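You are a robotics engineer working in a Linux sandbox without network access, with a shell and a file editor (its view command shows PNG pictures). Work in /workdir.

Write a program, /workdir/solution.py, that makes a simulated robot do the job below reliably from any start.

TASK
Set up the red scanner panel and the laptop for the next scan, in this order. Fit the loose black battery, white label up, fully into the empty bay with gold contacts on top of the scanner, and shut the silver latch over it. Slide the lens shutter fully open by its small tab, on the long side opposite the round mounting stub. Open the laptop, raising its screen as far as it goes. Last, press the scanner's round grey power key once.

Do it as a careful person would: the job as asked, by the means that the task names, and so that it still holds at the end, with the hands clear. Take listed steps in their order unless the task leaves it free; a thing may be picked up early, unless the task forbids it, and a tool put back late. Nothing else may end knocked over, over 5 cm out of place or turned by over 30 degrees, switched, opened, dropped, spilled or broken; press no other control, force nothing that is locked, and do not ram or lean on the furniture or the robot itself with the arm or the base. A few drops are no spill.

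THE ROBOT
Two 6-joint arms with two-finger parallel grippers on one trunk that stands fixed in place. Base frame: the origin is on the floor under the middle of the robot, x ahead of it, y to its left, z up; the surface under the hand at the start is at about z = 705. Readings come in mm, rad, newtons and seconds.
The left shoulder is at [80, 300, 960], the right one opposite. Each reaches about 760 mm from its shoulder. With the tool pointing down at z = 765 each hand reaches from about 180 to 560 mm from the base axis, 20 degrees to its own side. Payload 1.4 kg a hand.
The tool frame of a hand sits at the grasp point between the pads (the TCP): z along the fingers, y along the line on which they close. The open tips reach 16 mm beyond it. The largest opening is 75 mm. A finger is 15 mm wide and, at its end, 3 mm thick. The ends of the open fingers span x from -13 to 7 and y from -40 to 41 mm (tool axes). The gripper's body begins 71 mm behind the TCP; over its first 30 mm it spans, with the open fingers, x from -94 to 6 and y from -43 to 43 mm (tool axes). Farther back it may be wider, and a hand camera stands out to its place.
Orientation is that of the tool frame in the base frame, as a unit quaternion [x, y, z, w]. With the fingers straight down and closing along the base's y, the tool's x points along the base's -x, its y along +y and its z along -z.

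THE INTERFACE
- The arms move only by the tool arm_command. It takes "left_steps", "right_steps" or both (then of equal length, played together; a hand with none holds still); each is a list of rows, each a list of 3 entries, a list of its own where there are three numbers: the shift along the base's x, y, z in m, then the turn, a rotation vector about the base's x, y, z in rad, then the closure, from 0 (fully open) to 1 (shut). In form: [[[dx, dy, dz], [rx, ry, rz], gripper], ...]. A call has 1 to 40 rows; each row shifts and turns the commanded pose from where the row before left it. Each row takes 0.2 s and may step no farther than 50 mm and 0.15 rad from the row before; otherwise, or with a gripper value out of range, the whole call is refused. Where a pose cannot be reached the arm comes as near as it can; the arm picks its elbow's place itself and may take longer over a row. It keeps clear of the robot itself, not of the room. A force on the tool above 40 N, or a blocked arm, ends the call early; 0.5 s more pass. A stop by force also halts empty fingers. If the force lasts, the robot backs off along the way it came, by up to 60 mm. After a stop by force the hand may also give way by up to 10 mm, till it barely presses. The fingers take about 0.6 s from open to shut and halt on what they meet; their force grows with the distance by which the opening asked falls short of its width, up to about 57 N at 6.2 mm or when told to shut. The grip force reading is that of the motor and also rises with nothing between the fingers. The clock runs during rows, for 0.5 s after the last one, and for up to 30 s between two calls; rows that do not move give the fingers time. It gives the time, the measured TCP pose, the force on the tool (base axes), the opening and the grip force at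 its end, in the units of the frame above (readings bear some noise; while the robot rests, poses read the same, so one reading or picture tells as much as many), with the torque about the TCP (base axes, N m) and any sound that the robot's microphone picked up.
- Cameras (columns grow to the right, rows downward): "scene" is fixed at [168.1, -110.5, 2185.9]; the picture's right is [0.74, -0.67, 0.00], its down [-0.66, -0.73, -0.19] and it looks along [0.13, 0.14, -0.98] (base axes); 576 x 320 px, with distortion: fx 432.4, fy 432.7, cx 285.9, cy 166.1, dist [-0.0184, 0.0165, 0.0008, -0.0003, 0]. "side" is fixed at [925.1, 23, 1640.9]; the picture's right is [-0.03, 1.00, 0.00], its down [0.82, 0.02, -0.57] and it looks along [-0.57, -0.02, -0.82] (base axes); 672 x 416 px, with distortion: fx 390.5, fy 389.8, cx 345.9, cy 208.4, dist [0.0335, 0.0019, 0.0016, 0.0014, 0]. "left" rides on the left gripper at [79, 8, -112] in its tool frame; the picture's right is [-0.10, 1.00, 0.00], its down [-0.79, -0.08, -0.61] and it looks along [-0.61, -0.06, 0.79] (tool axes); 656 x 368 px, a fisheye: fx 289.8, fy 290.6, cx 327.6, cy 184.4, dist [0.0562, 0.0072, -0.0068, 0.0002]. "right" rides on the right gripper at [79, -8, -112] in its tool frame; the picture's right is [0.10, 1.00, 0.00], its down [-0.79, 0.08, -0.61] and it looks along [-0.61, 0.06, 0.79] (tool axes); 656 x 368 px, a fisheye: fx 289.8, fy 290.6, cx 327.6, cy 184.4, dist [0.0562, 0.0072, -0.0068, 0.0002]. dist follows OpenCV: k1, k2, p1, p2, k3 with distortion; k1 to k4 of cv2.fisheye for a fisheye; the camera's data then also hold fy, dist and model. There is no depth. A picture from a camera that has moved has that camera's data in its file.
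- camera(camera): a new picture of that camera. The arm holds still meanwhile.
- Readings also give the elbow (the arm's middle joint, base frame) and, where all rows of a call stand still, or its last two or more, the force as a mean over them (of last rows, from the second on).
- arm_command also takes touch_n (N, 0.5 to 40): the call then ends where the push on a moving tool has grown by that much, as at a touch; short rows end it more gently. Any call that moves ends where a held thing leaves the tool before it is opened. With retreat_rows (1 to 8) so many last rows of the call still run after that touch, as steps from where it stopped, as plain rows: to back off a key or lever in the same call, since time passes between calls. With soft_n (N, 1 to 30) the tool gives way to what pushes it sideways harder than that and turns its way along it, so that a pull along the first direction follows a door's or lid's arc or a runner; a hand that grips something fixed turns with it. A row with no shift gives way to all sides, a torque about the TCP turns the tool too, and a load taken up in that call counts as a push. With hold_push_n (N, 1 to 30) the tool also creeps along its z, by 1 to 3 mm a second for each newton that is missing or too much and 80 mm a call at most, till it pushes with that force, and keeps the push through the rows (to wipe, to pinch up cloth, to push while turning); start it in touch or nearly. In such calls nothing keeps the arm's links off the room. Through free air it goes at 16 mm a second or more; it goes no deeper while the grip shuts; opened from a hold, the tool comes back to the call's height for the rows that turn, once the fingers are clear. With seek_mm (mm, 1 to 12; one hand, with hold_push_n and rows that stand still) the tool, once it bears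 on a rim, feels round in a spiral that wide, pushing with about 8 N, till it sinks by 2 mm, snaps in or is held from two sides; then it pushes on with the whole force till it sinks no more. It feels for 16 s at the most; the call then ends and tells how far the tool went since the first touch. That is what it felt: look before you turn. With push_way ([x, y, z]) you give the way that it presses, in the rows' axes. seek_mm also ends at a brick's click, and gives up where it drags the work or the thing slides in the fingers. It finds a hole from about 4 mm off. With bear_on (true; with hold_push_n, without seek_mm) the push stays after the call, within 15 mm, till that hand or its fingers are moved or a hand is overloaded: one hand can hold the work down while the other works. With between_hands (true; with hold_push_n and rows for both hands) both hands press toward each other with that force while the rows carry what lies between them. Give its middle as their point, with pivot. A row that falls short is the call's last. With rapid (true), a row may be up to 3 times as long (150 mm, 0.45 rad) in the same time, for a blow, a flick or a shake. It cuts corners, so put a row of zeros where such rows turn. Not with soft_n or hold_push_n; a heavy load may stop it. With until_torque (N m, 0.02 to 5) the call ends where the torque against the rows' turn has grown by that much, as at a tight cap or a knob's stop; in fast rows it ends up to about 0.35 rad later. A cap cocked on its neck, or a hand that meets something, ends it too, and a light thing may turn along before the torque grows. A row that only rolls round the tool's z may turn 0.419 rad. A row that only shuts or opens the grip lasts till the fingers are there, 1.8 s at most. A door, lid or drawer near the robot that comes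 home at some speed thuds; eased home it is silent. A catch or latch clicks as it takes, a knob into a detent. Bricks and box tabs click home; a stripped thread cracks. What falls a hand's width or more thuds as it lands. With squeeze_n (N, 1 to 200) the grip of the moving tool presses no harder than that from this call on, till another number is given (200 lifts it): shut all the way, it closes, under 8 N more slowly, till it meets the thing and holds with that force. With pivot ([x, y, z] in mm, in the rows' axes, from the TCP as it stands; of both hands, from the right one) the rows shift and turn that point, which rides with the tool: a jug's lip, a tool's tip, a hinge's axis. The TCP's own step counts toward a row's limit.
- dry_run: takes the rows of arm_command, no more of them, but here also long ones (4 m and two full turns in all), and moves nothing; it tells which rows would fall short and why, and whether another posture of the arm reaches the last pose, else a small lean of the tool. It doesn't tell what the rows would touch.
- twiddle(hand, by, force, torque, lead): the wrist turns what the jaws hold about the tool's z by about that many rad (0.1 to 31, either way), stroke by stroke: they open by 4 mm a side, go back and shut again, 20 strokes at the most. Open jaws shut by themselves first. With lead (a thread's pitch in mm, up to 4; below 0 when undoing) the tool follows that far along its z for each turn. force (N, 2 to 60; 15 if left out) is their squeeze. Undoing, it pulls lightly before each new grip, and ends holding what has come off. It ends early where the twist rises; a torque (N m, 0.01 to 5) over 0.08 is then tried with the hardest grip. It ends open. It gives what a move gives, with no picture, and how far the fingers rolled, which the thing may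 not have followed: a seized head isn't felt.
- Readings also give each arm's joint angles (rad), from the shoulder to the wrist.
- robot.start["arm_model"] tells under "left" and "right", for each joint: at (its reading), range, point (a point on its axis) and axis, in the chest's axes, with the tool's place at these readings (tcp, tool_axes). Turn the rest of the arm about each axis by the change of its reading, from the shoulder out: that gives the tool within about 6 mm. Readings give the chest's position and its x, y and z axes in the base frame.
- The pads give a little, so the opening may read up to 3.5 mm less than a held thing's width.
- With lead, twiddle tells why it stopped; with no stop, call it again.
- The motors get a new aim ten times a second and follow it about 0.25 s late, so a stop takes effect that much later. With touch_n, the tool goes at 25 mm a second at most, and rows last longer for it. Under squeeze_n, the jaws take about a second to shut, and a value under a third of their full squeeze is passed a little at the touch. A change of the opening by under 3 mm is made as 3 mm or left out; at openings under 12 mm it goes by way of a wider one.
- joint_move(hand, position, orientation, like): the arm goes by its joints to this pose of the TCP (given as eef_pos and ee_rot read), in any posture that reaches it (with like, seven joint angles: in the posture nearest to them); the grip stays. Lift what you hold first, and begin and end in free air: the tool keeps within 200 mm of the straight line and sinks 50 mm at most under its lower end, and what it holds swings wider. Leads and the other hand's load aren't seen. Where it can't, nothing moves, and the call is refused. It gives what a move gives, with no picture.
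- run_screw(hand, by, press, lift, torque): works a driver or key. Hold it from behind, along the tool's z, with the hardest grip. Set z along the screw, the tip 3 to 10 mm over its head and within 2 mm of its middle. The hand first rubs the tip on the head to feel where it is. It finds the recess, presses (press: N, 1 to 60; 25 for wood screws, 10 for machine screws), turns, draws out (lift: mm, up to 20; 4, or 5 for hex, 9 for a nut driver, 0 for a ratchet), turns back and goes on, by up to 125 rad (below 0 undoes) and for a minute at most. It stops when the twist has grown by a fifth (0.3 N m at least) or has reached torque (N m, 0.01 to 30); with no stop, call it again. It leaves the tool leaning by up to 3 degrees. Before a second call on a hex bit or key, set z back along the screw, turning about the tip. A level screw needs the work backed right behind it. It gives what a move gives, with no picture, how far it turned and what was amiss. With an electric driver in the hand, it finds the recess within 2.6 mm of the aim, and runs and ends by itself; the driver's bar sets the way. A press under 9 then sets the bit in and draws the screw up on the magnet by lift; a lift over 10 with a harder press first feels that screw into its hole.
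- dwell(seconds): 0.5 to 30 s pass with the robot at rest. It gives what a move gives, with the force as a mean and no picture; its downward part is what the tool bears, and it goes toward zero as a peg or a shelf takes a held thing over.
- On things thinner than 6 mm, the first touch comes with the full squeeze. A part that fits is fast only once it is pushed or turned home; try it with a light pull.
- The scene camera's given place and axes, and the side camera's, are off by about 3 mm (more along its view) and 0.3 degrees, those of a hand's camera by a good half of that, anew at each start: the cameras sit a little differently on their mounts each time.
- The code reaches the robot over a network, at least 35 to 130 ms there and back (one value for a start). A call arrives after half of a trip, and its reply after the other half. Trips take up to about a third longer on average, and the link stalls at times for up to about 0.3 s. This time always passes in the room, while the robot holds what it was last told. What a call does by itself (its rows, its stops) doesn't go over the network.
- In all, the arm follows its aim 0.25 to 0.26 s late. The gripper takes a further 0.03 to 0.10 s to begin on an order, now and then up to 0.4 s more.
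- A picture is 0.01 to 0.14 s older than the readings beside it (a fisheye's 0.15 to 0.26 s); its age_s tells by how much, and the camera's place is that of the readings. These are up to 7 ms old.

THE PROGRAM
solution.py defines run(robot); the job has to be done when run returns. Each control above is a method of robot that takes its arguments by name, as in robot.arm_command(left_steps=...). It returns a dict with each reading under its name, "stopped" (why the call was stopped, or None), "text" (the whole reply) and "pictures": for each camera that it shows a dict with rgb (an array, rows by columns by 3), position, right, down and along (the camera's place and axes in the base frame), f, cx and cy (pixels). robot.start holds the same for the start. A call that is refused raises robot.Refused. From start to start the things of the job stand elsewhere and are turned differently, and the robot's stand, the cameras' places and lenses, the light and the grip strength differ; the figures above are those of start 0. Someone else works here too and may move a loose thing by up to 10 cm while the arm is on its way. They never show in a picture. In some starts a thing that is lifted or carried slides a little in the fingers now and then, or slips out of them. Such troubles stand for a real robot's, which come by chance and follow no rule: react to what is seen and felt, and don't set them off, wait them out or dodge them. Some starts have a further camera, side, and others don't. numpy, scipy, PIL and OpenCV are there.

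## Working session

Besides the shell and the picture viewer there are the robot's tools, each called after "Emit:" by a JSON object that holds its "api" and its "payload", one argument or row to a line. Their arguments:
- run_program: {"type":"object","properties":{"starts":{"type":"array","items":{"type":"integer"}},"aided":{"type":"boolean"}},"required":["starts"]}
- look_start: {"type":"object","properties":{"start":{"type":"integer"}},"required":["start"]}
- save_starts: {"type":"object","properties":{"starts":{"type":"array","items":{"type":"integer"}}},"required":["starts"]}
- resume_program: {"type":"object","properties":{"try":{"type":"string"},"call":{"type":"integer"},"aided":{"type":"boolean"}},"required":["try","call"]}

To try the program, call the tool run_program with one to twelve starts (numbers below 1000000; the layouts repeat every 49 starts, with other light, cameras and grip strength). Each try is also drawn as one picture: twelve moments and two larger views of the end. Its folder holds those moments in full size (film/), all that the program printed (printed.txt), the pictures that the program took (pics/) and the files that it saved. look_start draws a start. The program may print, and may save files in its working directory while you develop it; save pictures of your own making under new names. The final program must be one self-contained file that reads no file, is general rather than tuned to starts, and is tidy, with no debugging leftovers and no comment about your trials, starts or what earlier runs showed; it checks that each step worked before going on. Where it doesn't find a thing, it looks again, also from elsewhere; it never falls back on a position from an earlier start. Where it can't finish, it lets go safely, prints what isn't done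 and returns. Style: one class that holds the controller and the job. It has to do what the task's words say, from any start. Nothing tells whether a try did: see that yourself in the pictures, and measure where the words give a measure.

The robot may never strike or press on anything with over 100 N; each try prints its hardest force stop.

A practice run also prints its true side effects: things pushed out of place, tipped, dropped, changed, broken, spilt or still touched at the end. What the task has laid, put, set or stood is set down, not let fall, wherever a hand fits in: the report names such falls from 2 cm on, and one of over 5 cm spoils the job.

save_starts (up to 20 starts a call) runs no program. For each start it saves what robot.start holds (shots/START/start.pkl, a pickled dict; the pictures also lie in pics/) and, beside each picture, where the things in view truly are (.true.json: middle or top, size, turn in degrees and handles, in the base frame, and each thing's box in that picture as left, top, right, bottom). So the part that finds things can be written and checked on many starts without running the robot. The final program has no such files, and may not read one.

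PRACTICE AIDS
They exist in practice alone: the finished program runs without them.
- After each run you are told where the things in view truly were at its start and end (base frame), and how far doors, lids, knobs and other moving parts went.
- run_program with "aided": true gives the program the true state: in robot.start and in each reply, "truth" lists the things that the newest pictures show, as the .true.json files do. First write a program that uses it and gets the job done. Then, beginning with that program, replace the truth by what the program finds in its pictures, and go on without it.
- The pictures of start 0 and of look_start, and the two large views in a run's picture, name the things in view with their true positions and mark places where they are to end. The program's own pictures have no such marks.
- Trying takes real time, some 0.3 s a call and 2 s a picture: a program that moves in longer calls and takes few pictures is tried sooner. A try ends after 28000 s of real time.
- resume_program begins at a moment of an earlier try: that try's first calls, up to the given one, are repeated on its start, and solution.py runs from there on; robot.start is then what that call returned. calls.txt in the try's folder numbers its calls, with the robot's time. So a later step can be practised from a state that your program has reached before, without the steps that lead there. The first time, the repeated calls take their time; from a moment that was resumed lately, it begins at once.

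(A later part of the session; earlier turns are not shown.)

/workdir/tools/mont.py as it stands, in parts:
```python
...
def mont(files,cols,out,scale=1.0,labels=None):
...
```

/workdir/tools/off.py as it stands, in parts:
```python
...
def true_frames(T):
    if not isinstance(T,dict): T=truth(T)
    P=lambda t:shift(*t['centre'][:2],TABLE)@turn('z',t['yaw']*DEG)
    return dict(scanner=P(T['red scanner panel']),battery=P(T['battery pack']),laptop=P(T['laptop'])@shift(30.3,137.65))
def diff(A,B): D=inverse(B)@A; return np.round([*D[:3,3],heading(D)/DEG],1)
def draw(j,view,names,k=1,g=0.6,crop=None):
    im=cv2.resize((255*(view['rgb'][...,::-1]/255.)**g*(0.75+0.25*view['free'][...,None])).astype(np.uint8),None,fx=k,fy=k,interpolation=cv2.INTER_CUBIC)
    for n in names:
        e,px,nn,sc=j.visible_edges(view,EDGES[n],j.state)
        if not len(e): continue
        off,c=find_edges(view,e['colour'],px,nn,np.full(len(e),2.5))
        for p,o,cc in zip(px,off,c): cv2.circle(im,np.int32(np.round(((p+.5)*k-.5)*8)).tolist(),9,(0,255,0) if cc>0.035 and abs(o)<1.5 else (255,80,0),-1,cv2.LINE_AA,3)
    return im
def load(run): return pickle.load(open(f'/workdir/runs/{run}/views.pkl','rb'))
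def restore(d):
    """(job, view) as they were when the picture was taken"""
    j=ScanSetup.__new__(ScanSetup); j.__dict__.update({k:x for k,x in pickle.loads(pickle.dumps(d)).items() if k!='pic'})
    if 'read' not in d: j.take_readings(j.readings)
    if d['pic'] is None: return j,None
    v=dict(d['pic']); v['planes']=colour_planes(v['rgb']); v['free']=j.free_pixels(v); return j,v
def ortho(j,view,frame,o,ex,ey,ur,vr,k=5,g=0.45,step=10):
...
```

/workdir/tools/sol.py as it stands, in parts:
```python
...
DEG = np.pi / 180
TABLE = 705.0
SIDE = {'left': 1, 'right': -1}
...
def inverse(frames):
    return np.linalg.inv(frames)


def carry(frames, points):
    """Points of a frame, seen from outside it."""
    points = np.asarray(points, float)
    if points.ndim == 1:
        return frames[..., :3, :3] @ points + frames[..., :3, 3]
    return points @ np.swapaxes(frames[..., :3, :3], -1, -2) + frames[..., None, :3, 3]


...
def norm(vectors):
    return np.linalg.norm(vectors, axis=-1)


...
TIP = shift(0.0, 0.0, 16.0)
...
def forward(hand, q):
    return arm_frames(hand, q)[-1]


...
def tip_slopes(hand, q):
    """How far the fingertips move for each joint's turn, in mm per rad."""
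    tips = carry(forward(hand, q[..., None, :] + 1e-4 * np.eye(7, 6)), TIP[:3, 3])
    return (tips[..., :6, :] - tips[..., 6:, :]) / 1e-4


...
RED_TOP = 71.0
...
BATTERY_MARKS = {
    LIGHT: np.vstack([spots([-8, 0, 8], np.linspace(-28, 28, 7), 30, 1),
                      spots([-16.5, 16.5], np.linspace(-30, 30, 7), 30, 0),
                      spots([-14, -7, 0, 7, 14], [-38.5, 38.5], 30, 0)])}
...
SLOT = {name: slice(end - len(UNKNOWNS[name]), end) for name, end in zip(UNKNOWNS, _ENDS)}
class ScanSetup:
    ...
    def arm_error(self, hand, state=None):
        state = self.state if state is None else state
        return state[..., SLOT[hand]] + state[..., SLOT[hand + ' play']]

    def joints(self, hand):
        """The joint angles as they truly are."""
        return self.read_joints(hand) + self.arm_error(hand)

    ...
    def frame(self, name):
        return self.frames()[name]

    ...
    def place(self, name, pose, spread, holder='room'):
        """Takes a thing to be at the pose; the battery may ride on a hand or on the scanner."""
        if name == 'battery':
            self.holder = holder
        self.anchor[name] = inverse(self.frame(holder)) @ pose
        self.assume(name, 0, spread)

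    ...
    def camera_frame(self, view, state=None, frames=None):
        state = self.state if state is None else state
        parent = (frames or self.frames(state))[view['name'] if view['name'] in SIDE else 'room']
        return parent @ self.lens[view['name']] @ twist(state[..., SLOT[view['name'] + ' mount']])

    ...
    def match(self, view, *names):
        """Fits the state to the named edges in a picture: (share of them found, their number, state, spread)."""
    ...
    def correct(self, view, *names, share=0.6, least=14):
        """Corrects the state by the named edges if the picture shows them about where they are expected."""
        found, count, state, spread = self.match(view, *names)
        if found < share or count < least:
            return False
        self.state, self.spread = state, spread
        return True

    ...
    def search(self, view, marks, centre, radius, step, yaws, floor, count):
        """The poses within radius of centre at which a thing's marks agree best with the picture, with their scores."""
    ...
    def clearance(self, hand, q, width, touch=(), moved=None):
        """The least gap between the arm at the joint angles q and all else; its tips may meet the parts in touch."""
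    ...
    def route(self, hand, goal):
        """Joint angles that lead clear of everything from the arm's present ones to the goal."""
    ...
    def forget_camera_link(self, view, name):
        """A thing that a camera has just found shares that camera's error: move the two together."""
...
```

```bash
cd /workdir; for s in 0 3; do tools/pr 018_start$s 170 | grep -v "^push\|  see " ; done
```

```text
/workdir/runs/018_start0
  detect scene scanner True
  detect scene laptop True
DONE find the scanner and the laptop t9
pick left pitch 0 [ 0.  0. 28.] battery at [301.4 200.1 705.    0.    0.  -88.2]
hover in bay [ 5.1  5.5 18.3  4.5 -7.1 -0.4]
down in bay [ 3.8  3.7 10.2  4.2 -7.3 -0.2]
  HEARD 42.8 snap
in in bay [-0.8  1.6 -1.7  0.6  0.1  0.1]
end in bay [-0.6  2.5 -0.8  0.8 -0.1  0.2]
left in bay [-0.6  2.9 -1.1  1.1 -0.1  0.1]
DONE fit the battery t48
  HEARD 73.4 click
DONE shut the latch t78
DONE open the shutter t113
  scan lid True 1.00 62 value 30.7
       laptop [715.2 166.2 -87.3]
lid 30.7 laptop [715.2 166.2 705.4  -0.   -0.  -87.3] t118
plan_drag 3.8s
drag laptop left hold [ -80.  -217.   172.    10.8 -144.8  -82.4] way [ 0.34 -0.94  0.  ] to [ 28.6 -52.5   0.    0.    0.   17.2] t118
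  scan lid True 1.00 62 value 29.9
       laptop [652.8 142.1 -72.8]
dragged [ 18.3 -56.1  -0.1  -0.   -0.   14.5]; from home [ 18.3 -56.1  -0.1  -0.   -0.   14.5] t166
stroke left [30. 99.] [-120.  -242.    -6.1    4.  -102.6 -146.4] t166
lid by tip 97.6 t208
  scan lid True 0.84 51 value 96.5
       laptop [657.2 144.  -74.2]
lid 96.5 laptop [657.2 144.  704.7  -0.   -0.  -74.2] t214
stroke left [ 97. 133.] [-180.  -135.    -4.    -3.5   -4.2   -0.6] t214
lid by tip 129.7 t243
  scan lid True 0.93 57 value 129.1
       laptop [660.8 148.  -75.5]
lid 129.1 laptop [660.8 148.  704.6  -0.   -0.  -75.5] t248
plan_drag 0.3s
drag laptop left hold [ -92.3 -300.    26.8   36.2  134.9   86. ] way [-0.26  0.97  0.  ] to [ -5.8  39.5   0.    0.    0.  -13.3] t248
  scan lid True 0.97 58 value 129.4
       laptop [709.5 174.  -86.6]
dragged [-12.1  47.7  -0.1   0.   -0.  -11.1]; from home [-8.1 -5.  -0.9  0.   0.   0.7] t286
DONE open the laptop t286
  detect left scanner False
key l t301 err [ 0.4 -1.4  6.4] [-0.2 -0.1  0.1] F [1.9, -2.4, 0.7] w 0.0 39.2
  HEARD 302.2 click
key l t302 err [-0.1  0.5 -1.1] [ 0.1 -0.1 -0.2] F [-0.5, -1.9, 4.3] w 0.0 39.3
key l t304 err [ 0.2  1.4 -2.6] [ 0.3 -0.2 -0.3] F [1.4, -1.0, 12.6] w 0.0 39.4
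DONE press the power key t307
All is done.
/workdir/runs/018_start3
  detect scene scanner True
  detect scene laptop True
DONE find the scanner and the laptop t8
pick left pitch 10 [ 0.  0. 29.] battery at [ 490.   138.7  705.     0.    -0.  -134.6]
  detect left battery False
pick left pitch 10 [ 0.  0. 29.] battery at [ 491.3  142.9  705.1   -0.     0.  -135.2]
  detect left battery False
pick left pitch 10 [ 0.  0. 29.] battery at [ 490.5  142.8  705.1   -0.     0.  -135.3]
  detect left battery False
pick left pitch 10 [ 0.  0. 29.] battery at [ 489.9  143.3  705.1   -0.    -0.  -135.3]
  detect left battery False
pick left pitch 10 [ 0.  0. 29.] battery at [ 489.6  142.9  705.1    0.    -0.  -135.3]
  detect left battery False
pick left pitch 10 [ 0.  0. 29.] battery at [ 489.2  142.7  705.    -0.    -0.  -135.3]
hover in bay [ 4.1  4.8 21.3  3.9 -6.9 -0.5]
down in bay [ 2.3  4.7  8.2  4.4 -6.9  0.1]
  HEARD 102.4 snap
in in bay [-0.4  1.3  1.2  0.5  0.2 -0.2]
end in bay [-0.4  1.5  1.2  0.7  0.1 -0.3]
left in bay [-0.6  1.3  1.3  0.9 -0.1 -0.2]
DONE fit the battery t107
  HEARD 132.1 click
DONE shut the latch t137
DONE open the shutter t166
  scan lid True 1.00 63 value 30.3
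       laptop [ 765.7 -175.7 -132.3]
lid 30.3 laptop [ 765.7 -175.7  704.7    0.     0.  -132.3] t170
stroke right [ 30. 118.] [ 180.  -242.    -7.   -68.8  -21.5   10. ] t170
lid by tip 118.2 t221
  detect scene laptop False
  detect side laptop True
  scan lid False 0.44 28 value 118.2
       laptop [ 726.4 -164.1 -132.2]
  detect scene laptop False
  detect side laptop True
  scan lid False 0.67 35 value 118.2
       laptop [ 720.3 -171.2 -132.3]
  detect scene laptop False
  detect side laptop True
  scan lid False 0.52 33 value 118.2
       laptop [ 717.5 -174.2 -132.3]
Mishap: the laptop is not to be seen
  detect scene laptop False
  detect side laptop True
  scan lid False 0.50 30 value 118.2
       laptop [ 714.9 -176.6 -132.3]
  detect scene laptop False
  detect side laptop True
  scan lid False 0.56 33 value 118.2
       laptop [ 714.8 -176.8 -132.3]
  detect scene laptop False
  detect side laptop True
  scan lid False 0.49 30 value 118.2
       laptop [ 714.8 -176.8 -132.3]
Mishap: the laptop is not to be seen
  detect scene laptop False
  detect side laptop True
  scan lid False 0.52 31 value 118.2
       laptop [ 714.9 -176.5 -132.3]
  detect scene laptop False
  detect side laptop True
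  scan lid False 0.50 28 value 118.2
       laptop [ 714.9 -176.5 -132.3]
  detect scene laptop False
  detect side laptop True
  scan lid False 0.51 31 value 118.2
       laptop [ 714.9 -176.5 -132.3]
Mishap: the laptop is not to be seen
Not done: open the laptop, press the power key
```

```bash
cd /workdir; for s in 8 14; do tools/pr 018_start$s 170 | grep -v "^push" ; done
```

```text
/workdir/runs/018_start8
  detect scene scanner True
  see 1 side ('scanner',) 0.92 102 True
  detect scene laptop True
  see 1 side ('laptop',) 1.00 54 True
  see 1 side ('battery',) 0.00 0 False
DONE find the scanner and the laptop t8
Mishap: no hand can get a view
  see 3 scene ('scanner',) 0.85 95 True
  see 3 side ('scanner',) 0.94 104 True
  see 3 scene ('laptop',) 1.00 32 True
  see 3 side ('laptop',) 0.98 53 True
  see 3 scene ('battery',) 1.00 36 True
  see 3 side ('battery',) 0.00 0 False
Mishap: no hand can get a view
  see 5 scene ('scanner',) 0.79 89 True
  see 5 side ('scanner',) 0.93 103 True
  see 5 scene ('laptop',) 1.00 32 True
  see 5 side ('laptop',) 0.98 53 True
  see 5 scene ('battery',) 1.00 36 True
  see 5 side ('battery',) 0.00 0 False
Mishap: no hand can get a view
  see 7 scene ('scanner',) 0.81 91 True
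  see 7 side ('scanner',) 0.92 102 True
  see 7 scene ('laptop',) 1.00 32 True
  see 7 side ('laptop',) 0.98 53 True
  see 7 scene ('battery',) 1.00 36 True
  see 7 side ('battery',) 0.00 0 False
Not done: fit the battery, shut the latch, open the shutter, open the laptop, press the power key
/workdir/runs/018_start14
  detect scene scanner True
  see 1 side ('scanner',) 0.89 125 True
  detect scene laptop True
  see 1 side ('laptop',) 0.91 51 True
  see 1 side ('battery',) 1.00 36 True
DONE find the scanner and the laptop t8
  see 2 left ('scanner',) 0.82 69 True
pick left pitch -20 [ 0. 10. 29.] battery at [211.6 279.1 705.1   0.   -0.  -45. ]
  see 3 left ('scanner',) 0.99 112 True
  see 4 left ('scanner',) 0.83 55 True
  see 5 left ('scanner',) 0.67 35 True
  see 6 left ('battery',) 1.00 36 True
  see 6 left ('scanner',) 0.69 38 True
set down at [ 44.8 -91.8  71.4   0.   -0.   -0. ]
  see 7 left ('battery',) 1.00 36 True
  see 7 left ('scanner',) 0.83 60 True
pick left pitch 20 [ 0.  0. 29.] battery at [ 3.305e+02  1.532e+02  7.754e+02 -1.000e-01 -1.000e-01 -1.359e+02]
  see 8 left ('scanner',) 0.87 67 True
  see 9 left ('scanner',) 0.73 55 True
  detect left battery False
  detect left battery False
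  see 10 left ('scanner',) 0.96 78 True
pick left pitch 20 [ 0.  0. 29.] battery at [ 331.8  152.6  776.    -0.    -0.  -135.7]
  see 11 left ('scanner',) 0.86 63 True
  see 12 left ('scanner',) 0.82 62 True
  detect left battery False
  detect left battery False
  see 13 left ('scanner',) 0.96 81 True
pick left pitch 20 [ 0.  0. 29.] battery at [ 332.1  152.7  776.    -0.    -0.  -135.7]
  see 14 left ('scanner',) 0.89 63 True
  see 15 left ('scanner',) 0.79 61 True
  detect left battery False
  detect left battery False
  see 16 left ('scanner',) 0.95 82 True
pick left pitch 20 [ 0.  0. 29.] battery at [ 332.   152.8  776.    -0.    -0.  -135.6]
  see 17 left ('scanner',) 0.86 63 True
  see 18 left ('scanner',) 0.79 59 True
  detect left battery False
  detect left battery False
  see 19 left ('scanner',) 0.96 72 True
pick left pitch 20 [ 0.  0. 29.] battery at [ 332.   153.   776.    -0.    -0.  -135.7]
  see 20 left ('scanner',) 0.88 63 True
  see 21 left ('scanner',) 0.79 60 True
  detect left battery False
  detect left battery False
  see 22 left ('scanner',) 0.96 82 True
pick left pitch 20 [ 0.  0. 29.] battery at [ 331.9  152.9  776.     0.    -0.  -135.7]
  see 23 left ('scanner',) 0.84 63 True
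  see 24 left ('scanner',) 0.79 60 True
  detect left battery False
  detect left battery False
  see 25 left ('scanner',) 0.96 81 True
pick left pitch 20 [ 0.  0. 29.] battery at [ 331.9  153.   776.    -0.    -0.  -135.9]
  see 26 left ('scanner',) 0.86 61 True
  see 27 left ('scanner',) 0.78 58 True
  detect left battery False
  detect left battery False
Not done: fit the battery, shut the latch, open the shutter, open the laptop, press the power key
```

View /workdir/runs/018_start0/film.png

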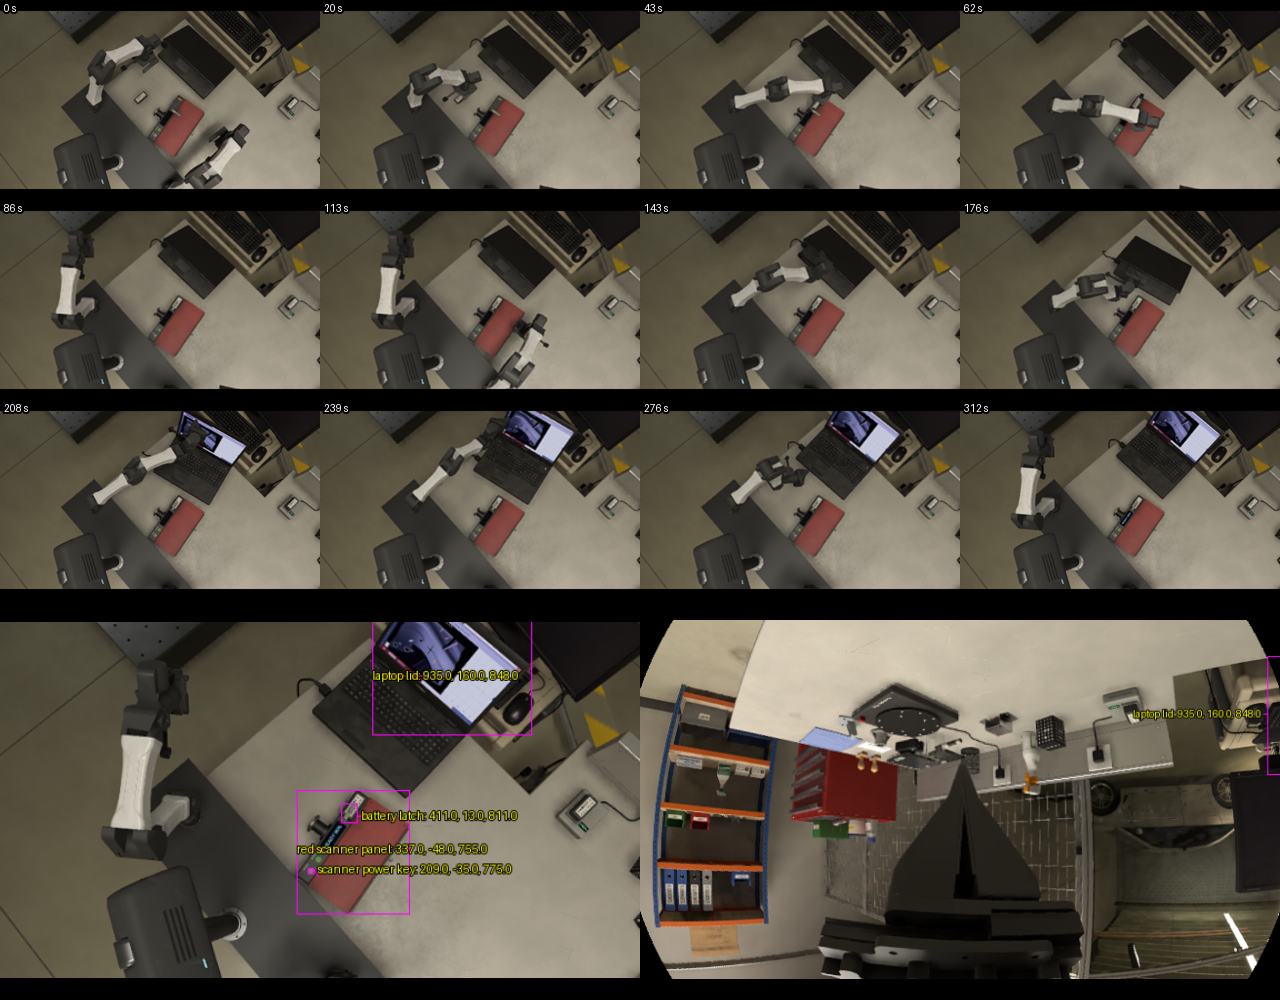

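```bash
cd /workdir; tools/py <<'EOF'
ims=[];lab=[]
for run,ks in (('018_start14',(8,9,10)),('018_start3',(3,4,5))):
    V=load(run)
    for k in ks:
        j,v=restore(V[k]); ims.append(draw(j,v,['battery','scanner'])); lab.append('%s %d'%(run,k))
        last=j.frame('battery')
        fl=TABLE+RED_TOP if last[2,3]>TABLE+40 else TABLE
        for sc,pose in j.search(v,BATTERY_MARKS,last[:2,3],140,3.5,np.arange(0,180,10)*DEG,fl,3):
            j2,_=restore(V[k]); j2.place('battery',pose,[3, 3, 0.5, 0.005, 0.005, 0.1]); j2.forget_camera_link(v,'battery')
            print(run,k,round(sc,2),diff(pose,last),j2.match(v,'battery')[:2])
mont(ims,2,'/workdir/v/a.png',1,lab)
EOF
```

```text
018_start14 8 0.81 [ -2.4  -2.5   0.6 175.9] (np.float64(1.0), 36)
018_start14 8 0.67 [-22.6  21.9   0.6 -94.1] (np.float64(0.5277777777777778), 19)
018_start14 8 0.62 [ -73.9  -25.9    0.7 -174.1] (np.float64(0.6), 18)
018_start14 9 0.62 [  0.    0.    0.  175.3] (np.float64(1.0), 36)
018_start14 9 0.62 [-96.9  66.3   0.  175.3] (np.float64(0.46153846153846156), 12)
018_start14 9 0.57 [-19.9  24.6   0.  -94.7] (np.float64(0.5), 14)
018_start14 10 0.92 [  0.    0.    0.  175.3] (np.float64(1.0), 36)
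018_start14 10 0.73 [ 79.2   0.4   0.  175.3] (np.float64(0.3793103448275862), 11)
018_start14 10 0.65 [ 7.690e+01 -4.170e+01  1.000e-01  1.753e+02] (np.float64(0.4782608695652174), 11)
018_start3 3 0.66 [106.8  61.1  -0.  -85.4] (np.float64(0.6666666666666666), 12)
018_start3 3 0.54 [139.   58.4  -0.  -85.4] (0.0, 0)
018_start3 3 0.53 [ 54.1 -49.9   0.  164.6] (np.float64(0.375), 6)
018_start3 4 0.88 [ -2.5  -7.4   0.  175. ] (np.float64(1.0), 36)
018_start3 4 0.65 [ 19.8 -24.7   0.  -95. ] (np.float64(0.3888888888888889), 14)
018_start3 4 0.63 [  34.7  -39.6    0.  -175. ] (np.float64(0.35714285714285715), 10)
018_start3 5 0.7 [ 22.2 -61.9  -0.1 -85.1] (np.float64(0.3333333333333333), 9)
018_start3 5 0.68 [-0.000e+00 -4.900e+00 -1.000e-01  1.749e+02] (np.float64(1.0), 36)
018_start3 5 0.66 [ 3.710e+01 -4.210e+01 -1.000e-01 -1.751e+02] (np.float64(0.2), 7)
```

View /workdir/v/a.png

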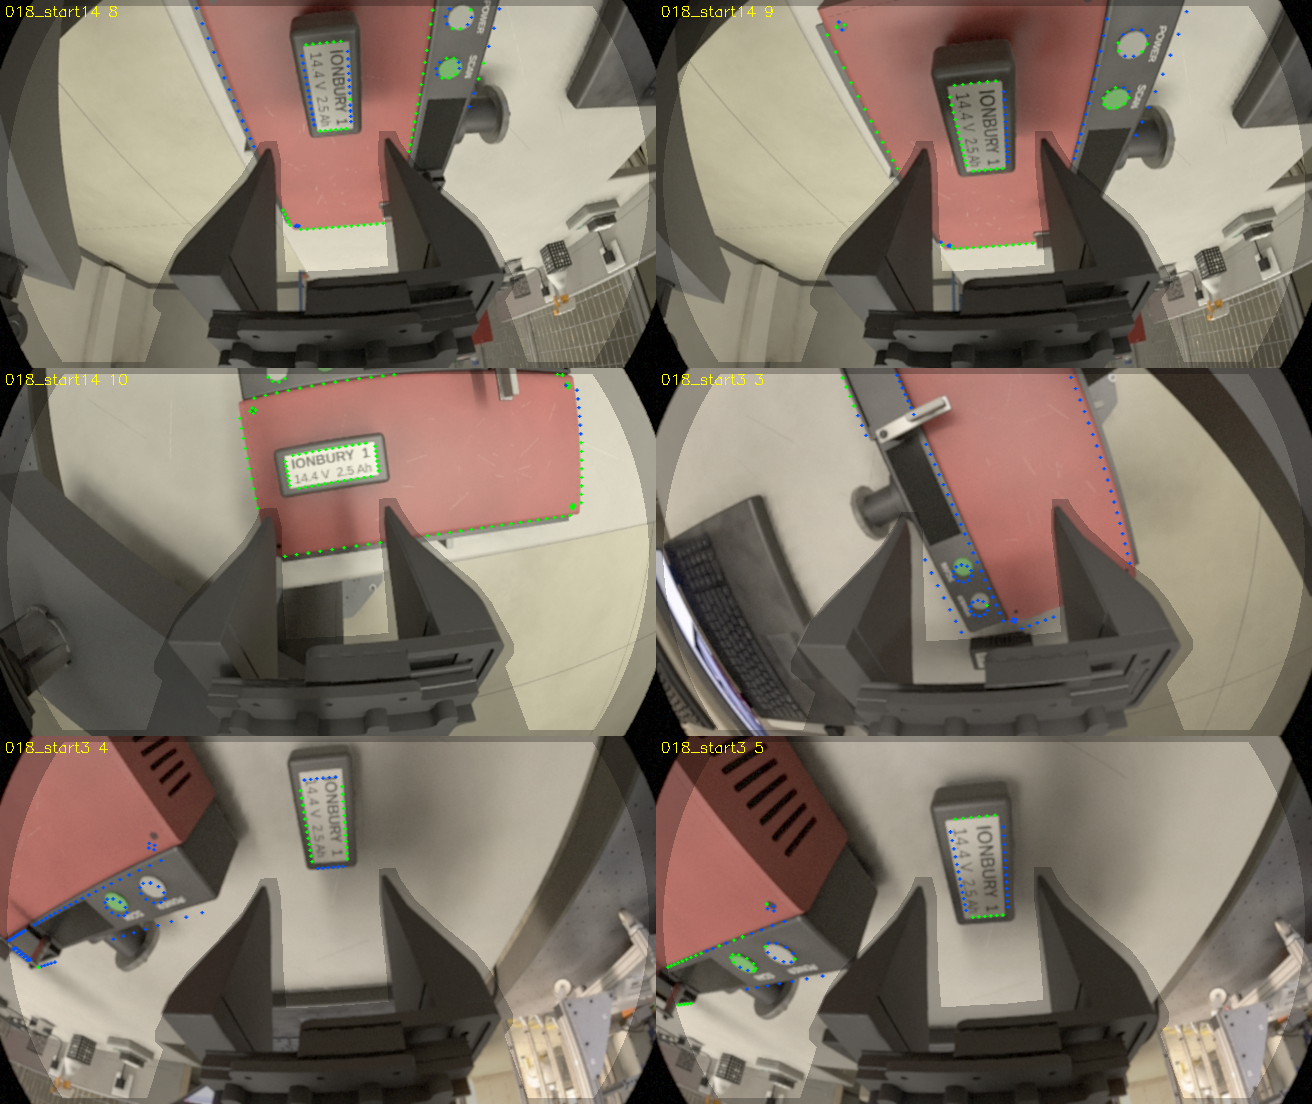

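View /workdir/runs/018_start3/film.png

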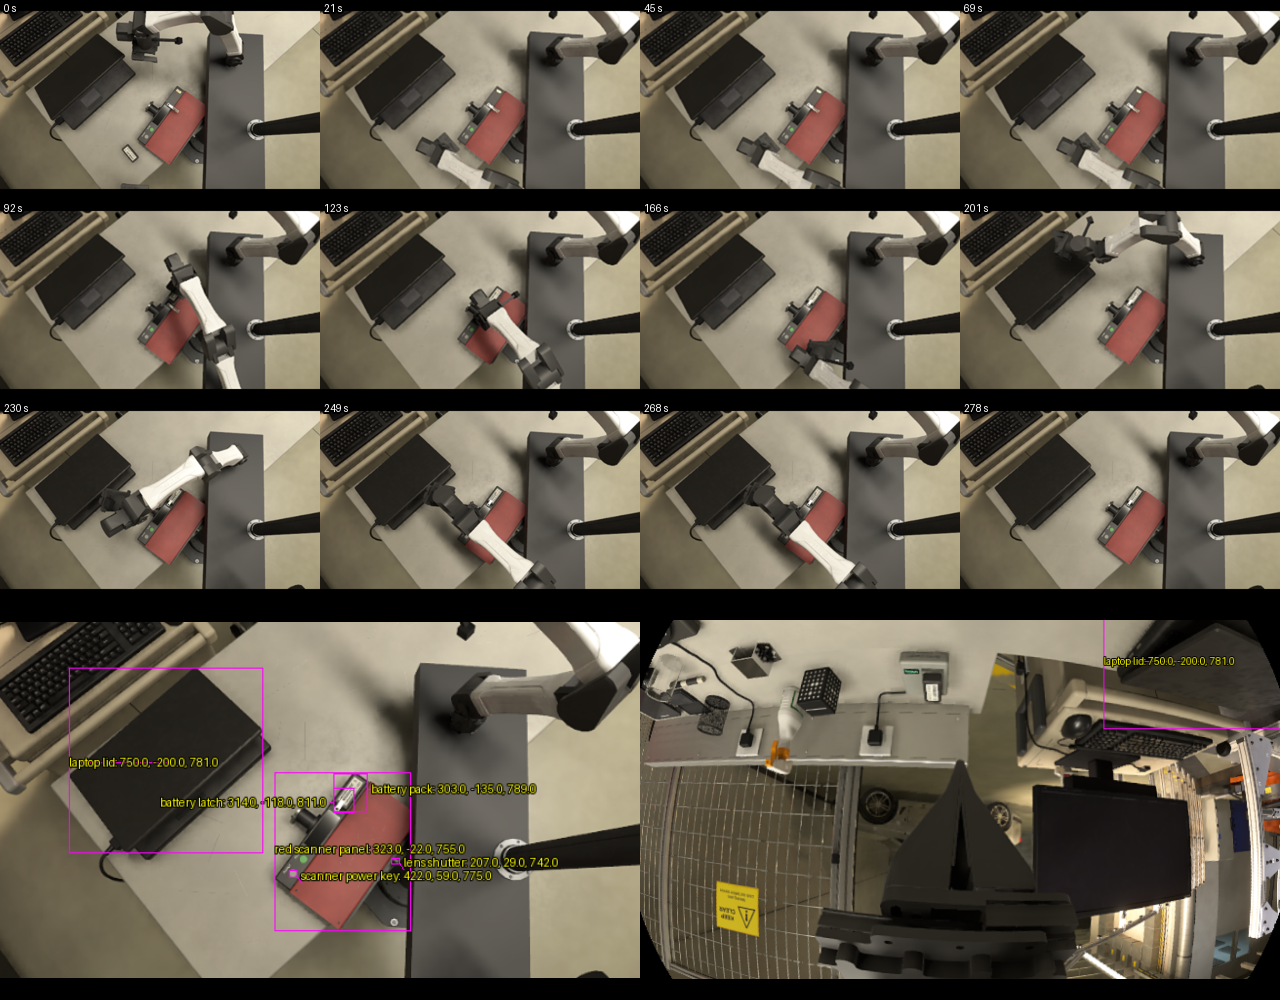

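```bash
cd /workdir; tools/pr 018_start3 170 | sed -n '/DONE shut/,/lid by tip/p' | cut -c1-150; tools/py <<'EOF'
import pickle
V=load('018_start8'); j,v=restore(V[0]); j2,_=restore(V[2]); print(j2.frame('battery')[:3,3])
ims=[draw(j2,v,['battery'],2)]
for sc,pose in j.search(v,BATTERY_MARKS,(450,0),750,3.5,np.arange(0,180,10)*DEG,TABLE,5): print(round(sc,2),pose[:3,3])
import cv2
ims.append(cv2.resize(cv2.imread('/workdir/runs/018_start3/film/07.png') if 0 else np.zeros((10,10,3),np.uint8),(10,10)))
mont(ims[:1],1,'/workdir/v/a.png')
EOF
ls runs/018_start3/film
```

```text
DONE shut the latch t137
  see 30 left ('scanner',) 0.89 40 True
  see 31 left ('scanner',) 0.90 38 True
push 3/3 of 36 0.0 N soft 3.4 l t152 err [-0.2  0.   0.6] [ 0.2 -0.  -0.1] F [0.9, 1.2, 1.0] w 0.0 43.8
push 8/9 of 36 0.0 N soft 3.4 l t153 err [-0.1 -0.   0.8] [0.4 0.1 0.2] F [2.0, 0.9, 1.2] w 0.0 43.4
push 19/18 of 36 0.3 N soft 3.4 l t154 err [-0.3 -0.3  1. ] [0.3 0.  0.2] F [2.1, 0.7, 2.1] w 0.0 44.3
push 25/26 of 36 0.0 N soft 3.4 l t155 err [-0.6  0.1  0.9] [-0.1  0.1  0.3] F [-0.3, 1.7, 2.9] w 0.0 43.9
push 27/28 of 36 0.3 N soft 3.4 l t156 err [-0.4 -0.1  1.2] [-0.2 -0.1  0.1] F [0.3, 3.2, 1.7] w 0.0 43.7
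push 29/30 of 36 0.6 N soft 3.4 l t157 err [-0.6 -0.   1.3] [-0.2 -0.  -0.1] F [0.1, 3.2, 2.2] w 0.0 44.4
push 33/32 of 36 0.9 N soft 3.5 l t158 err [-0.2  0.2  1.3] [-0.2  0.  -0.2] F [-1.0, 2.3, 2.6] w 0.0 43.9
push 36/36 of 36 0.6 N soft 3.5 l t159 err [-0.2  0.4  0.9] [-0.1  0.   0. ] F [0.6, 1.5, 2.9] w 0.0 43.7
  see 33 left ('scanner',) 0.93 26 True
DONE open the shutter t166
  see 36 scene ('laptop',) 0.93 38 True
  see 36 side ('laptop',) 0.00 0 False
  scan lid True 1.00 63 value 30.3
       laptop [ 765.7 -175.7 -132.3]
lid 30.3 laptop [ 765.7 -175.7  704.7    0.     0.  -132.3] t170
stroke right [ 30. 118.] [ 180.  -242.    -7.   -68.8  -21.5   10. ] t170
  see 37 right ('scanner',) 0.96 80 True
push 30/3 of 372 4.6 N soft 4.9 r t190 err [-5.6  0.7  2. ] [ 0.7 -4.6 -2.3] F [0.1, -0.1, -1.2] w 0.0 44.2
push 45/46 of 372 0.0 N soft 5.3 r t192 err [ 0.1 -0.6 -0.3] [-0.   0.3 -0.2] F [-2.5, -0.2, -3.0] w 0.0 43.8
push 61/61 of 372 0.2 N soft 5.1 r t193 err [-0.4 -1.3  0. ] [ 0.2  0.3 -0.3] F [-0.9, 0.9, -3.2] w 0.0 43.2
push 77/77 of 372 0.2 N soft 4.9 r t194 err [-0.3 -1.3  0. ] [-0.   0.4 -0.3] F [-3.9, -0.4, -0.1] w 0.0 43.4
push 92/93 of 372 0.2 N soft 4.6 r t196 err [ 0.1 -0.5  0.1] [ 0.   0.  -0.4] F [-0.8, 0.1, -3.4] w 0.0 43.5
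push 109/108 of 372 0.4 N soft 4.3 r t197 err [-0.6 -0.4 -0.4] [ 0.1  0.  -0.4] F [0.0, 0.2, -3.4] w 0.0 43.9
push 125/125 of 372 0.2 N soft 4.0 r t199 err [-1.2 -1.2 -0.3] [ 0.1  0.1 -0.4] F [-0.1, 0.0, -2.2] w 0.0 43.4
push 143/141 of 372 0.2 N soft 3.7 r t200 err [-2.4 -0.3  1.5] [-0.1 -0.2 -0.4] F [-6.7, -0.4, -0.1] w 0.0 43.8
push 159/159 of 372 0.0 N soft 3.4 r t201 err [-2. -0.  4.] [-0.1 -0.1 -0.1] F [-4.9, 0.0, 0.7] w 0.0 43.7
push 175/175 of 372 0.0 N soft 3.1 r t203 err [-1.4  0.3  3.2] [-0.  -0.  -0.2] F [-7.2, -1.1, 1.5] w 0.0 44.2
push 191/191 of 372 0.0 N soft 2.8 r t204 err [-1.5 -0.   3.2] [ 0.   0.  -0.2] F [-5.3, 0.3, 1.5] w 0.0 43.5
push 207/207 of 372 0.0 N soft 2.5 r t205 err [-1.5 -0.9  3.9] [ 0.  -0.1 -0.3] F [-6.3, 0.1, 1.0] w 0.0 44.2
push 223/223 of 372 0.0 N soft 2.3 r t206 err [-1.2 -0.5  4.5] [-0.   0.  -0.2] F [-5.3, -0.1, 0.6] w 0.0 44.0
push 238/239 of 372 0.0 N soft 2.1 r t208 err [-0.7 -0.9  4.6] [-0.  -0.1 -0.2] F [-8.1, 0.0, -0.1] w 0.0 44.1
push 254/254 of 372 0.5 N soft 1.9 r t209 err [-1.6 -2.5  5.8] [-0.  -0.  -0.2] F [-4.6, 0.0, 0.0] w 0.0 44.2
push 270/270 of 372 0.5 N soft 1.8 r t210 err [-1.4 -2.8  6.1] [ 0.  -0.  -0.2] F [-7.3, 0.2, 0.3] w 0.0 44.0
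push 286/286 of 372 0.5 N soft 1.8 r t211 err [-1.8 -3.   6.1] [-0.  -0.  -0.2] F [-7.7, 1.3, 0.5] w 0.0 43.9
push 301/302 of 372 0.5 N soft 1.9 r t212 err [-0.9 -2.8  5.1] [ 0.  -0.1 -0.2] F [-8.5, 1.6, 0.6] w 0.0 43.8
push 316/317 of 372 1.0 N soft 2.1 r t214 err [-1.4 -3.5  3.8] [-0.2  0.1 -0.6] F [-7.8, -0.2, 0.8] w 0.0 43.5
push 333/332 of 372 1.5 N soft 2.4 r t215 err [-4.  -4.7  1.5] [-0.1  0.3 -0.8] F [-10.4, 1.2, 1.4] w 0.0 43.9
push 349/349 of 372 1.1 N soft 2.9 r t216 err [-2.6 -3.4  1.7] [ 0.   0.1 -0.7] F [-9.5, 1.4, 1.2] w 0.0 43.9
push 361/362 of 372 1.1 N soft 3.4 r t218 err [-2.5 -3.8  1.6] [ 0.1  0.5 -0.8] F [-10.8, 1.7, 0.8] w 0.0 43.8
push 365/364 of 372 1.4 N soft 3.5 r t218 err [-4.  -3.5 -0.2] [ 0.1  0.6 -0.8] F [-9.6, 2.2, 0.4] w 0.0 44.0
push 368/368 of 372 1.1 N soft 3.7 r t219 err [-2.8 -3.   0.8] [ 0.1  0.6 -0.8] F [-15.0, 2.9, 0.8] w 0.0 43.7
push 372/371 of 372 1.1 N soft 3.8 r t220 err [-3.  -2.7  0.6] [ 0.1  0.6 -0.8] F [-10.7, 2.0, -0.2] w 0.0 43.2
  see 39 scene ('laptop',) 0.83 39 True
  see 39 side ('laptop',) 0.00 0 False
lid by tip 118.2 t221
[1029.84008141  509.50214409  704.93500274]
0.92 [1031.   507.5  705. ]
0.88 [ 352.  -150.5  705. ]
0.8 [653.  465.5 705. ]
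0.79 [240. 469. 705.]
0.78 [635.5 745.5 705. ]
00_0s.png
01_21s.png
02_45s.png
03_69s.png
04_92s.png
05_123s.png
06_166s.png
07_201s.png
08_230s.png
09_249s.png
10_268s.png
11_278s.png
```

View /workdir/v/a.png

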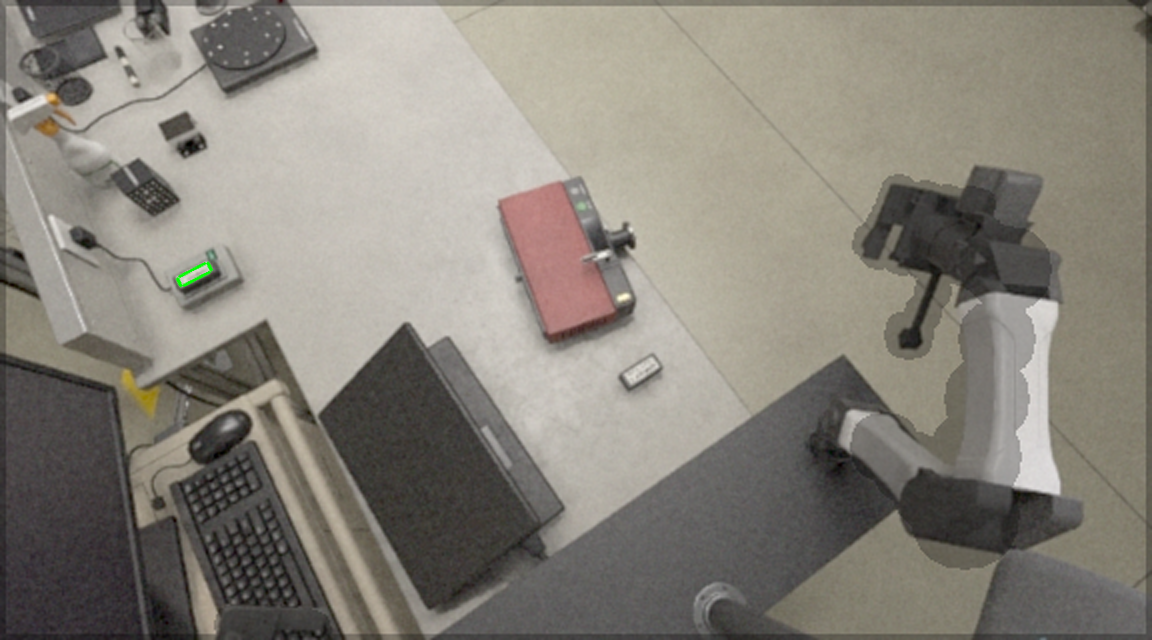

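```bash
cd /workdir; tools/py <<'EOF'
import pickle
np.set_printoptions(suppress=True,linewidth=200)
V=load('018_start3'); C=pickle.load(open('/workdir/runs/018_start3/calls.pkl','rb'))
j,v=restore(V[37]); j.correct(v,'scanner',share=0.68)
print('right err',j.state[SLOT['right']]/DEG,np.sqrt(np.diag(j.spread)[SLOT['right']])/DEG)
lid=j.frame('lid')
for c in C:
    if 168<c[1]<193:
        T=forward(c[0],c[3]+j.arm_error(c[0])); A=forward(c[0],c[2]+j.arm_error(c[0]))
        print(c[0],c[1],(inverse(lid)@T@TIP)[:3,3].round(0),(inverse(lid)@A@TIP)[:3,3].round(0),c[4],(c[3]/DEG).round(0))
# tip uncertainty
goal=[c for c in C if 186<c[1]<189][0][3]+j.arm_error('right')
S=tip_slopes('right',goal); P=j.spread[SLOT['right'],SLOT['right']]; print('tip sd',np.sqrt(np.diag(S.T@P@S)))
j.closure['right']=1
r=j.route('right',goal); q=np.vstack([j.joints('right'),r])
for a,b in zip(q,q[1:]):
    for x in np.linspace(a,b,8): print((inverse(lid)@forward('right',x)@TIP)[:3,3].round(0),j.clearance('right',x,75).round(0), j.clearance('right',x,0).round(0))
    print()
D=[]
for s in range(49):
    F=true_frames(s); D.append([*F['battery'][:2,3],*(inverse(F['scanner'])@F['battery'])[:2,3]])
D=np.array(D); print(D.min(0),D.max(0),norm(D[:,2:]).max())
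ims=[draw(*restore(V[k]),['scanner','screen']) for k in (34,37,40)]+[cv2.imread('/workdir/runs/018_start3/film/07_201s.png')]
mont(ims,2,'/workdir/v/a.png')
EOF
```

```text
right err [-0.87220466 -0.40982033  0.73020534  0.93294483  1.08241346  1.52205392] [0.65356516 0.79834875 1.00260197 0.83566113 0.81586496 0.8653605 ]
left 170.0 [ -10. -384.  -66.] [  -8. -378.  -67.] [-4.6, 4.1, -0.9] [30. 42. 86. -8. 81. -5.]
left 175.9 [-175. -987. -210.] [-171. -987. -214.] [1.4, -0.3, 0.8] [-43. -31. 114.  52.  90.   0.]
right 179.5 [ 177. -555. -161.] [ 175. -555. -161.] [-3.4, -2.3, 1.3] [ 30.  21. 103.  56.  70.  90.]
right 185.9 [ 174. -246.  -20.] [ 180. -242.  -32.] [1.1, -1.2, 2.8] [ 22.  49. 125. -73. 129. -83.]
right 186.8 [ 180. -244.  -30.] [ 182. -241.  -38.] [0.0, 0.1, 2.5] [ 22.  51. 126. -75. 129. -83.]
right 188.6 [ 184. -238.  -12.] [ 179. -241.   -2.] [-1.0, 0.5, -2.0] [ 20.  47. 125. -70. 127. -84.]
right 190.4 [ 184. -246.   23.] [ 179. -251.   37.] [0.1, -0.1, -1.2] [ 19.  45. 124. -72. 128. -84.]
right 191.7 [ 180. -238.   38.] [ 176. -242.   49.] [-2.5, -0.2, -3.0] [ 17.  40. 123. -62. 124. -84.]
tip sd [3.26405529 4.85520291 4.74144016]
[ 177. -555. -161.] 79.0 79.0
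[ 169. -521. -150.] 51.0 69.0
[ 162. -484. -135.] 53.0 72.0
[ 157. -443. -114.] 89.0 95.0
[ 154. -401.  -86.] 100.0 112.0
[ 155. -360.  -51.] 66.0 96.0
[ 159. -322.   -9.] 27.0 50.0
[ 169. -291.   38.] 35.0 31.0

[ 169. -291.   38.] 35.0 31.0
[ 156. -269.   29.] 9.0 15.0
[ 149. -252.   19.] 9.0 5.0
[ 146. -241.    9.] 20.0 -5.0
[ 147. -235.   -1.] 24.0 -6.0
[ 153. -234.  -11.] 11.0 2.0
[ 164. -237.  -21.] -1.0 13.0
[ 180. -244.  -30.] -3.0 22.0

[ 212.         -150.         -332.93864937 -357.89817817] [495.         354.         393.19449082 380.49670046] 406.25238460838597
```

View /workdir/v/a.png

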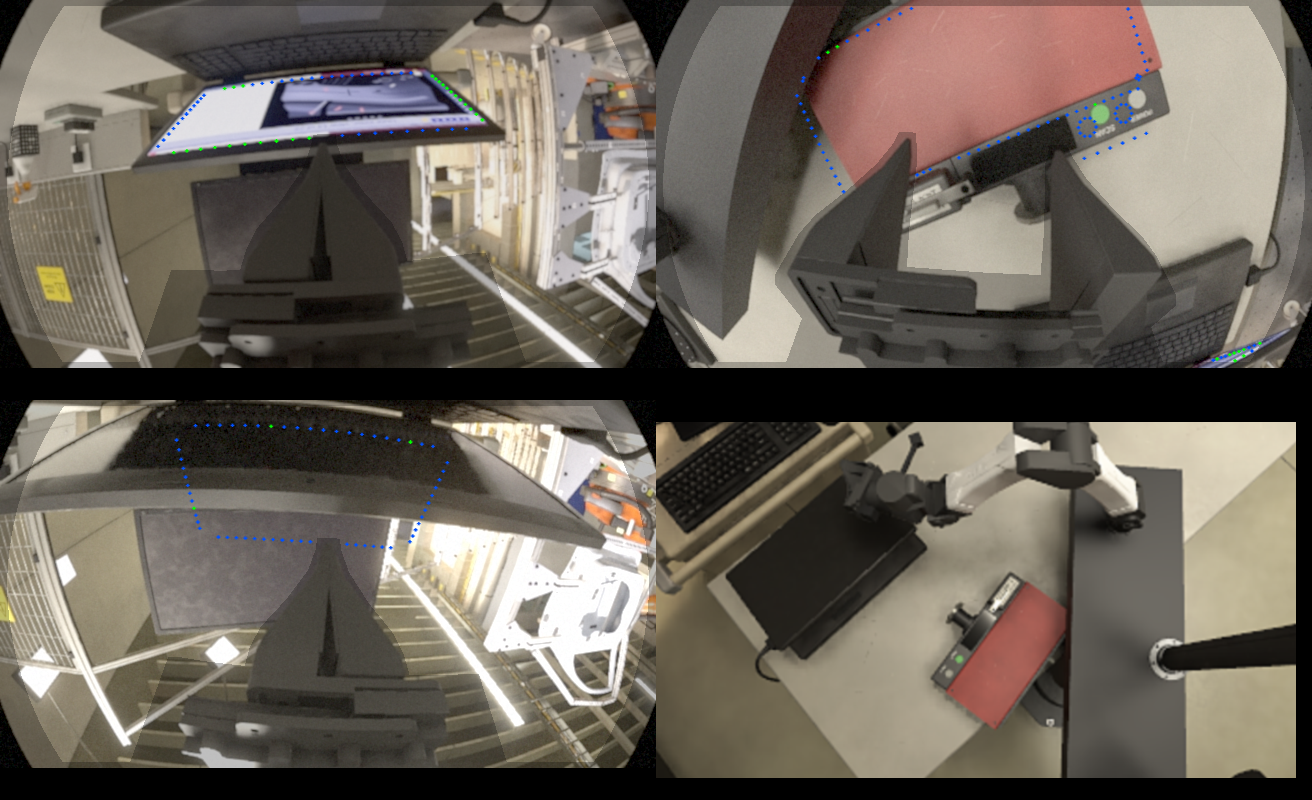

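```bash
cd /workdir; tools/pr 018_start0 120 | grep -v "^push" | sed -n '/DONE fit/,/DONE open the sh/p;/DONE open the lap/,$p'; tools/pr 018_start3 120 | grep -v "^push" | sed -n '/DONE fit/,/DONE open the sh/p'; tools/py <<'EOF'
for run in ('018_start0','018_start3'):
    V=load(run); print(run,[(k,d['pic']['name'],round(d['readings']['t'])) for k,d in enumerate(V) if d['pic'] is not None and d['pic']['name'] in SIDE])
EOF
```

```text
DONE fit the battery t48
  see 11 left ('scanner',) 0.95 82 True
  see 12 left ('scanner',) 0.95 82 True
  HEARD 73.4 click
  see 14 left ('scanner', 'battery') 0.99 98 True
DONE shut the latch t78
  see 15 right ('scanner',) 0.97 109 True
  see 16 right ('scanner',) 1.00 52 True
  see 17 right ('scanner',) 0.98 45 True
  see 19 right ('scanner',) 0.92 80 True
DONE open the shutter t113
DONE open the laptop t286
  see 41 left ('scanner',) 0.94 45 True
  see 42 left ('scanner',) 0.93 28 True
  see 43 left ('scanner',) 1.00 20 False
  detect left scanner False
key l t301 err [ 0.4 -1.4  6.4] [-0.2 -0.1  0.1] F [1.9, -2.4, 0.7] w 0.0 39.2
  HEARD 302.2 click
key l t302 err [-0.1  0.5 -1.1] [ 0.1 -0.1 -0.2] F [-0.5, -1.9, 4.3] w 0.0 39.3
key l t304 err [ 0.2  1.4 -2.6] [ 0.3 -0.2 -0.3] F [1.4, -1.0, 12.6] w 0.0 39.4
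DONE press the power key t307
All is done.
DONE fit the battery t107
  see 26 left ('scanner',) 0.98 44 True
  see 27 left ('scanner',) 0.98 40 True
  HEARD 132.1 click
  see 29 left ('scanner', 'battery') 0.99 100 True
DONE shut the latch t137
  see 30 left ('scanner',) 0.89 40 True
  see 31 left ('scanner',) 0.90 38 True
  see 33 left ('scanner',) 0.93 26 True
DONE open the shutter t166
018_start0 [(2, 'left', 14), (3, 'left', 17), (4, 'left', 20), (5, 'left', 23), (6, 'left', 29), (7, 'left', 32), (8, 'left', 34), (9, 'left', 44), (10, 'left', 48), (11, 'left', 57), (12, 'left', 59), (13, 'left', 77), (14, 'left', 78), (15, 'right', 90), (16, 'right', 92), (17, 'right', 94), (18, 'right', 107), (19, 'right', 113), (20, 'right', 118), (23, 'left', 133), (24, 'left', 166), (29, 'left', 214), (34, 'left', 248), (37, 'left', 255), (38, 'left', 286), (41, 'left', 292), (42, 'left', 295), (43, 'left', 297), (44, 'left', 307)]
018_start3 [(2, 'left', 13), (3, 'left', 16), (4, 'left', 19), (5, 'left', 23), (6, 'left', 28), (7, 'left', 31), (8, 'left', 35), (9, 'left', 40), (10, 'left', 43), (11, 'left', 47), (12, 'left', 52), (13, 'left', 55), (14, 'left', 58), (15, 'left', 63), (16, 'left', 67), (17, 'left', 71), (18, 'left', 75), (19, 'left', 79), (20, 'left', 83), (21, 'left', 87), (22, 'left', 92), (23, 'left', 95), (24, 'left', 103), (25, 'left', 107), (26, 'left', 116), (27, 'left', 118), (28, 'left', 135), (29, 'left', 137), (30, 'left', 146), (31, 'left', 148), (32, 'left', 162), (33, 'left', 166), (34, 'left', 170), (37, 'right', 180), (40, 'right', 226), (43, 'right', 230), (46, 'right', 234), (51, 'left', 245), (54, 'left', 248), (57, 'left', 252), (62, 'left', 264), (65, 'left', 267), (68, 'left', 271)]
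```

```bash
cd /workdir; tools/py <<'EOF'
ims=[];lab=[]
for run,ks in (('018_start0',(15,16,17,18,19)),('018_start3',(30,31,32,33))):
    V=load(run)
    for k in ks:
        j,v=restore(V[k]); j.correct(v,'scanner')
        eye=carry(inverse(j.frame('scanner')),j.camera_frame(v)[:3,3]).round()
        a=ortho(j,v,j.frame('scanner'),(123,0,0),(0,1,0),(0,0,1),(-60,80),(0,80),3,0.5)
        ims.append(a); lab.append('%s %d %s'%(run[-6:],k,eye))
mont(ims,3,'/workdir/v/a.png',1,lab)
ims=[];lab=[]
for run,ks in (('018_start0',(10,11,12,13,14,41,44)),('018_start3',(25,26,28,29,37))):
    V=load(run)
    for k in ks:
        j,v=restore(V[k]); j.correct(v,'scanner')
        eye=carry(inverse(j.frame('scanner')),j.camera_frame(v)[:3,3]).round()
        a=ortho(j,v,j.frame('scanner'),(0,0,103 if k<40 else 70),(0,1,0),(-1,0,0),(-40,160) if k<40 else (-140,60),(-25,85),2.1,0.5,20)
        ims.append(a); lab.append('%s %d %s'%(run[-6:],k,eye))
mont(ims,3,'/workdir/v/b.png',1,lab)
EOF
```

```text
(no output)
```

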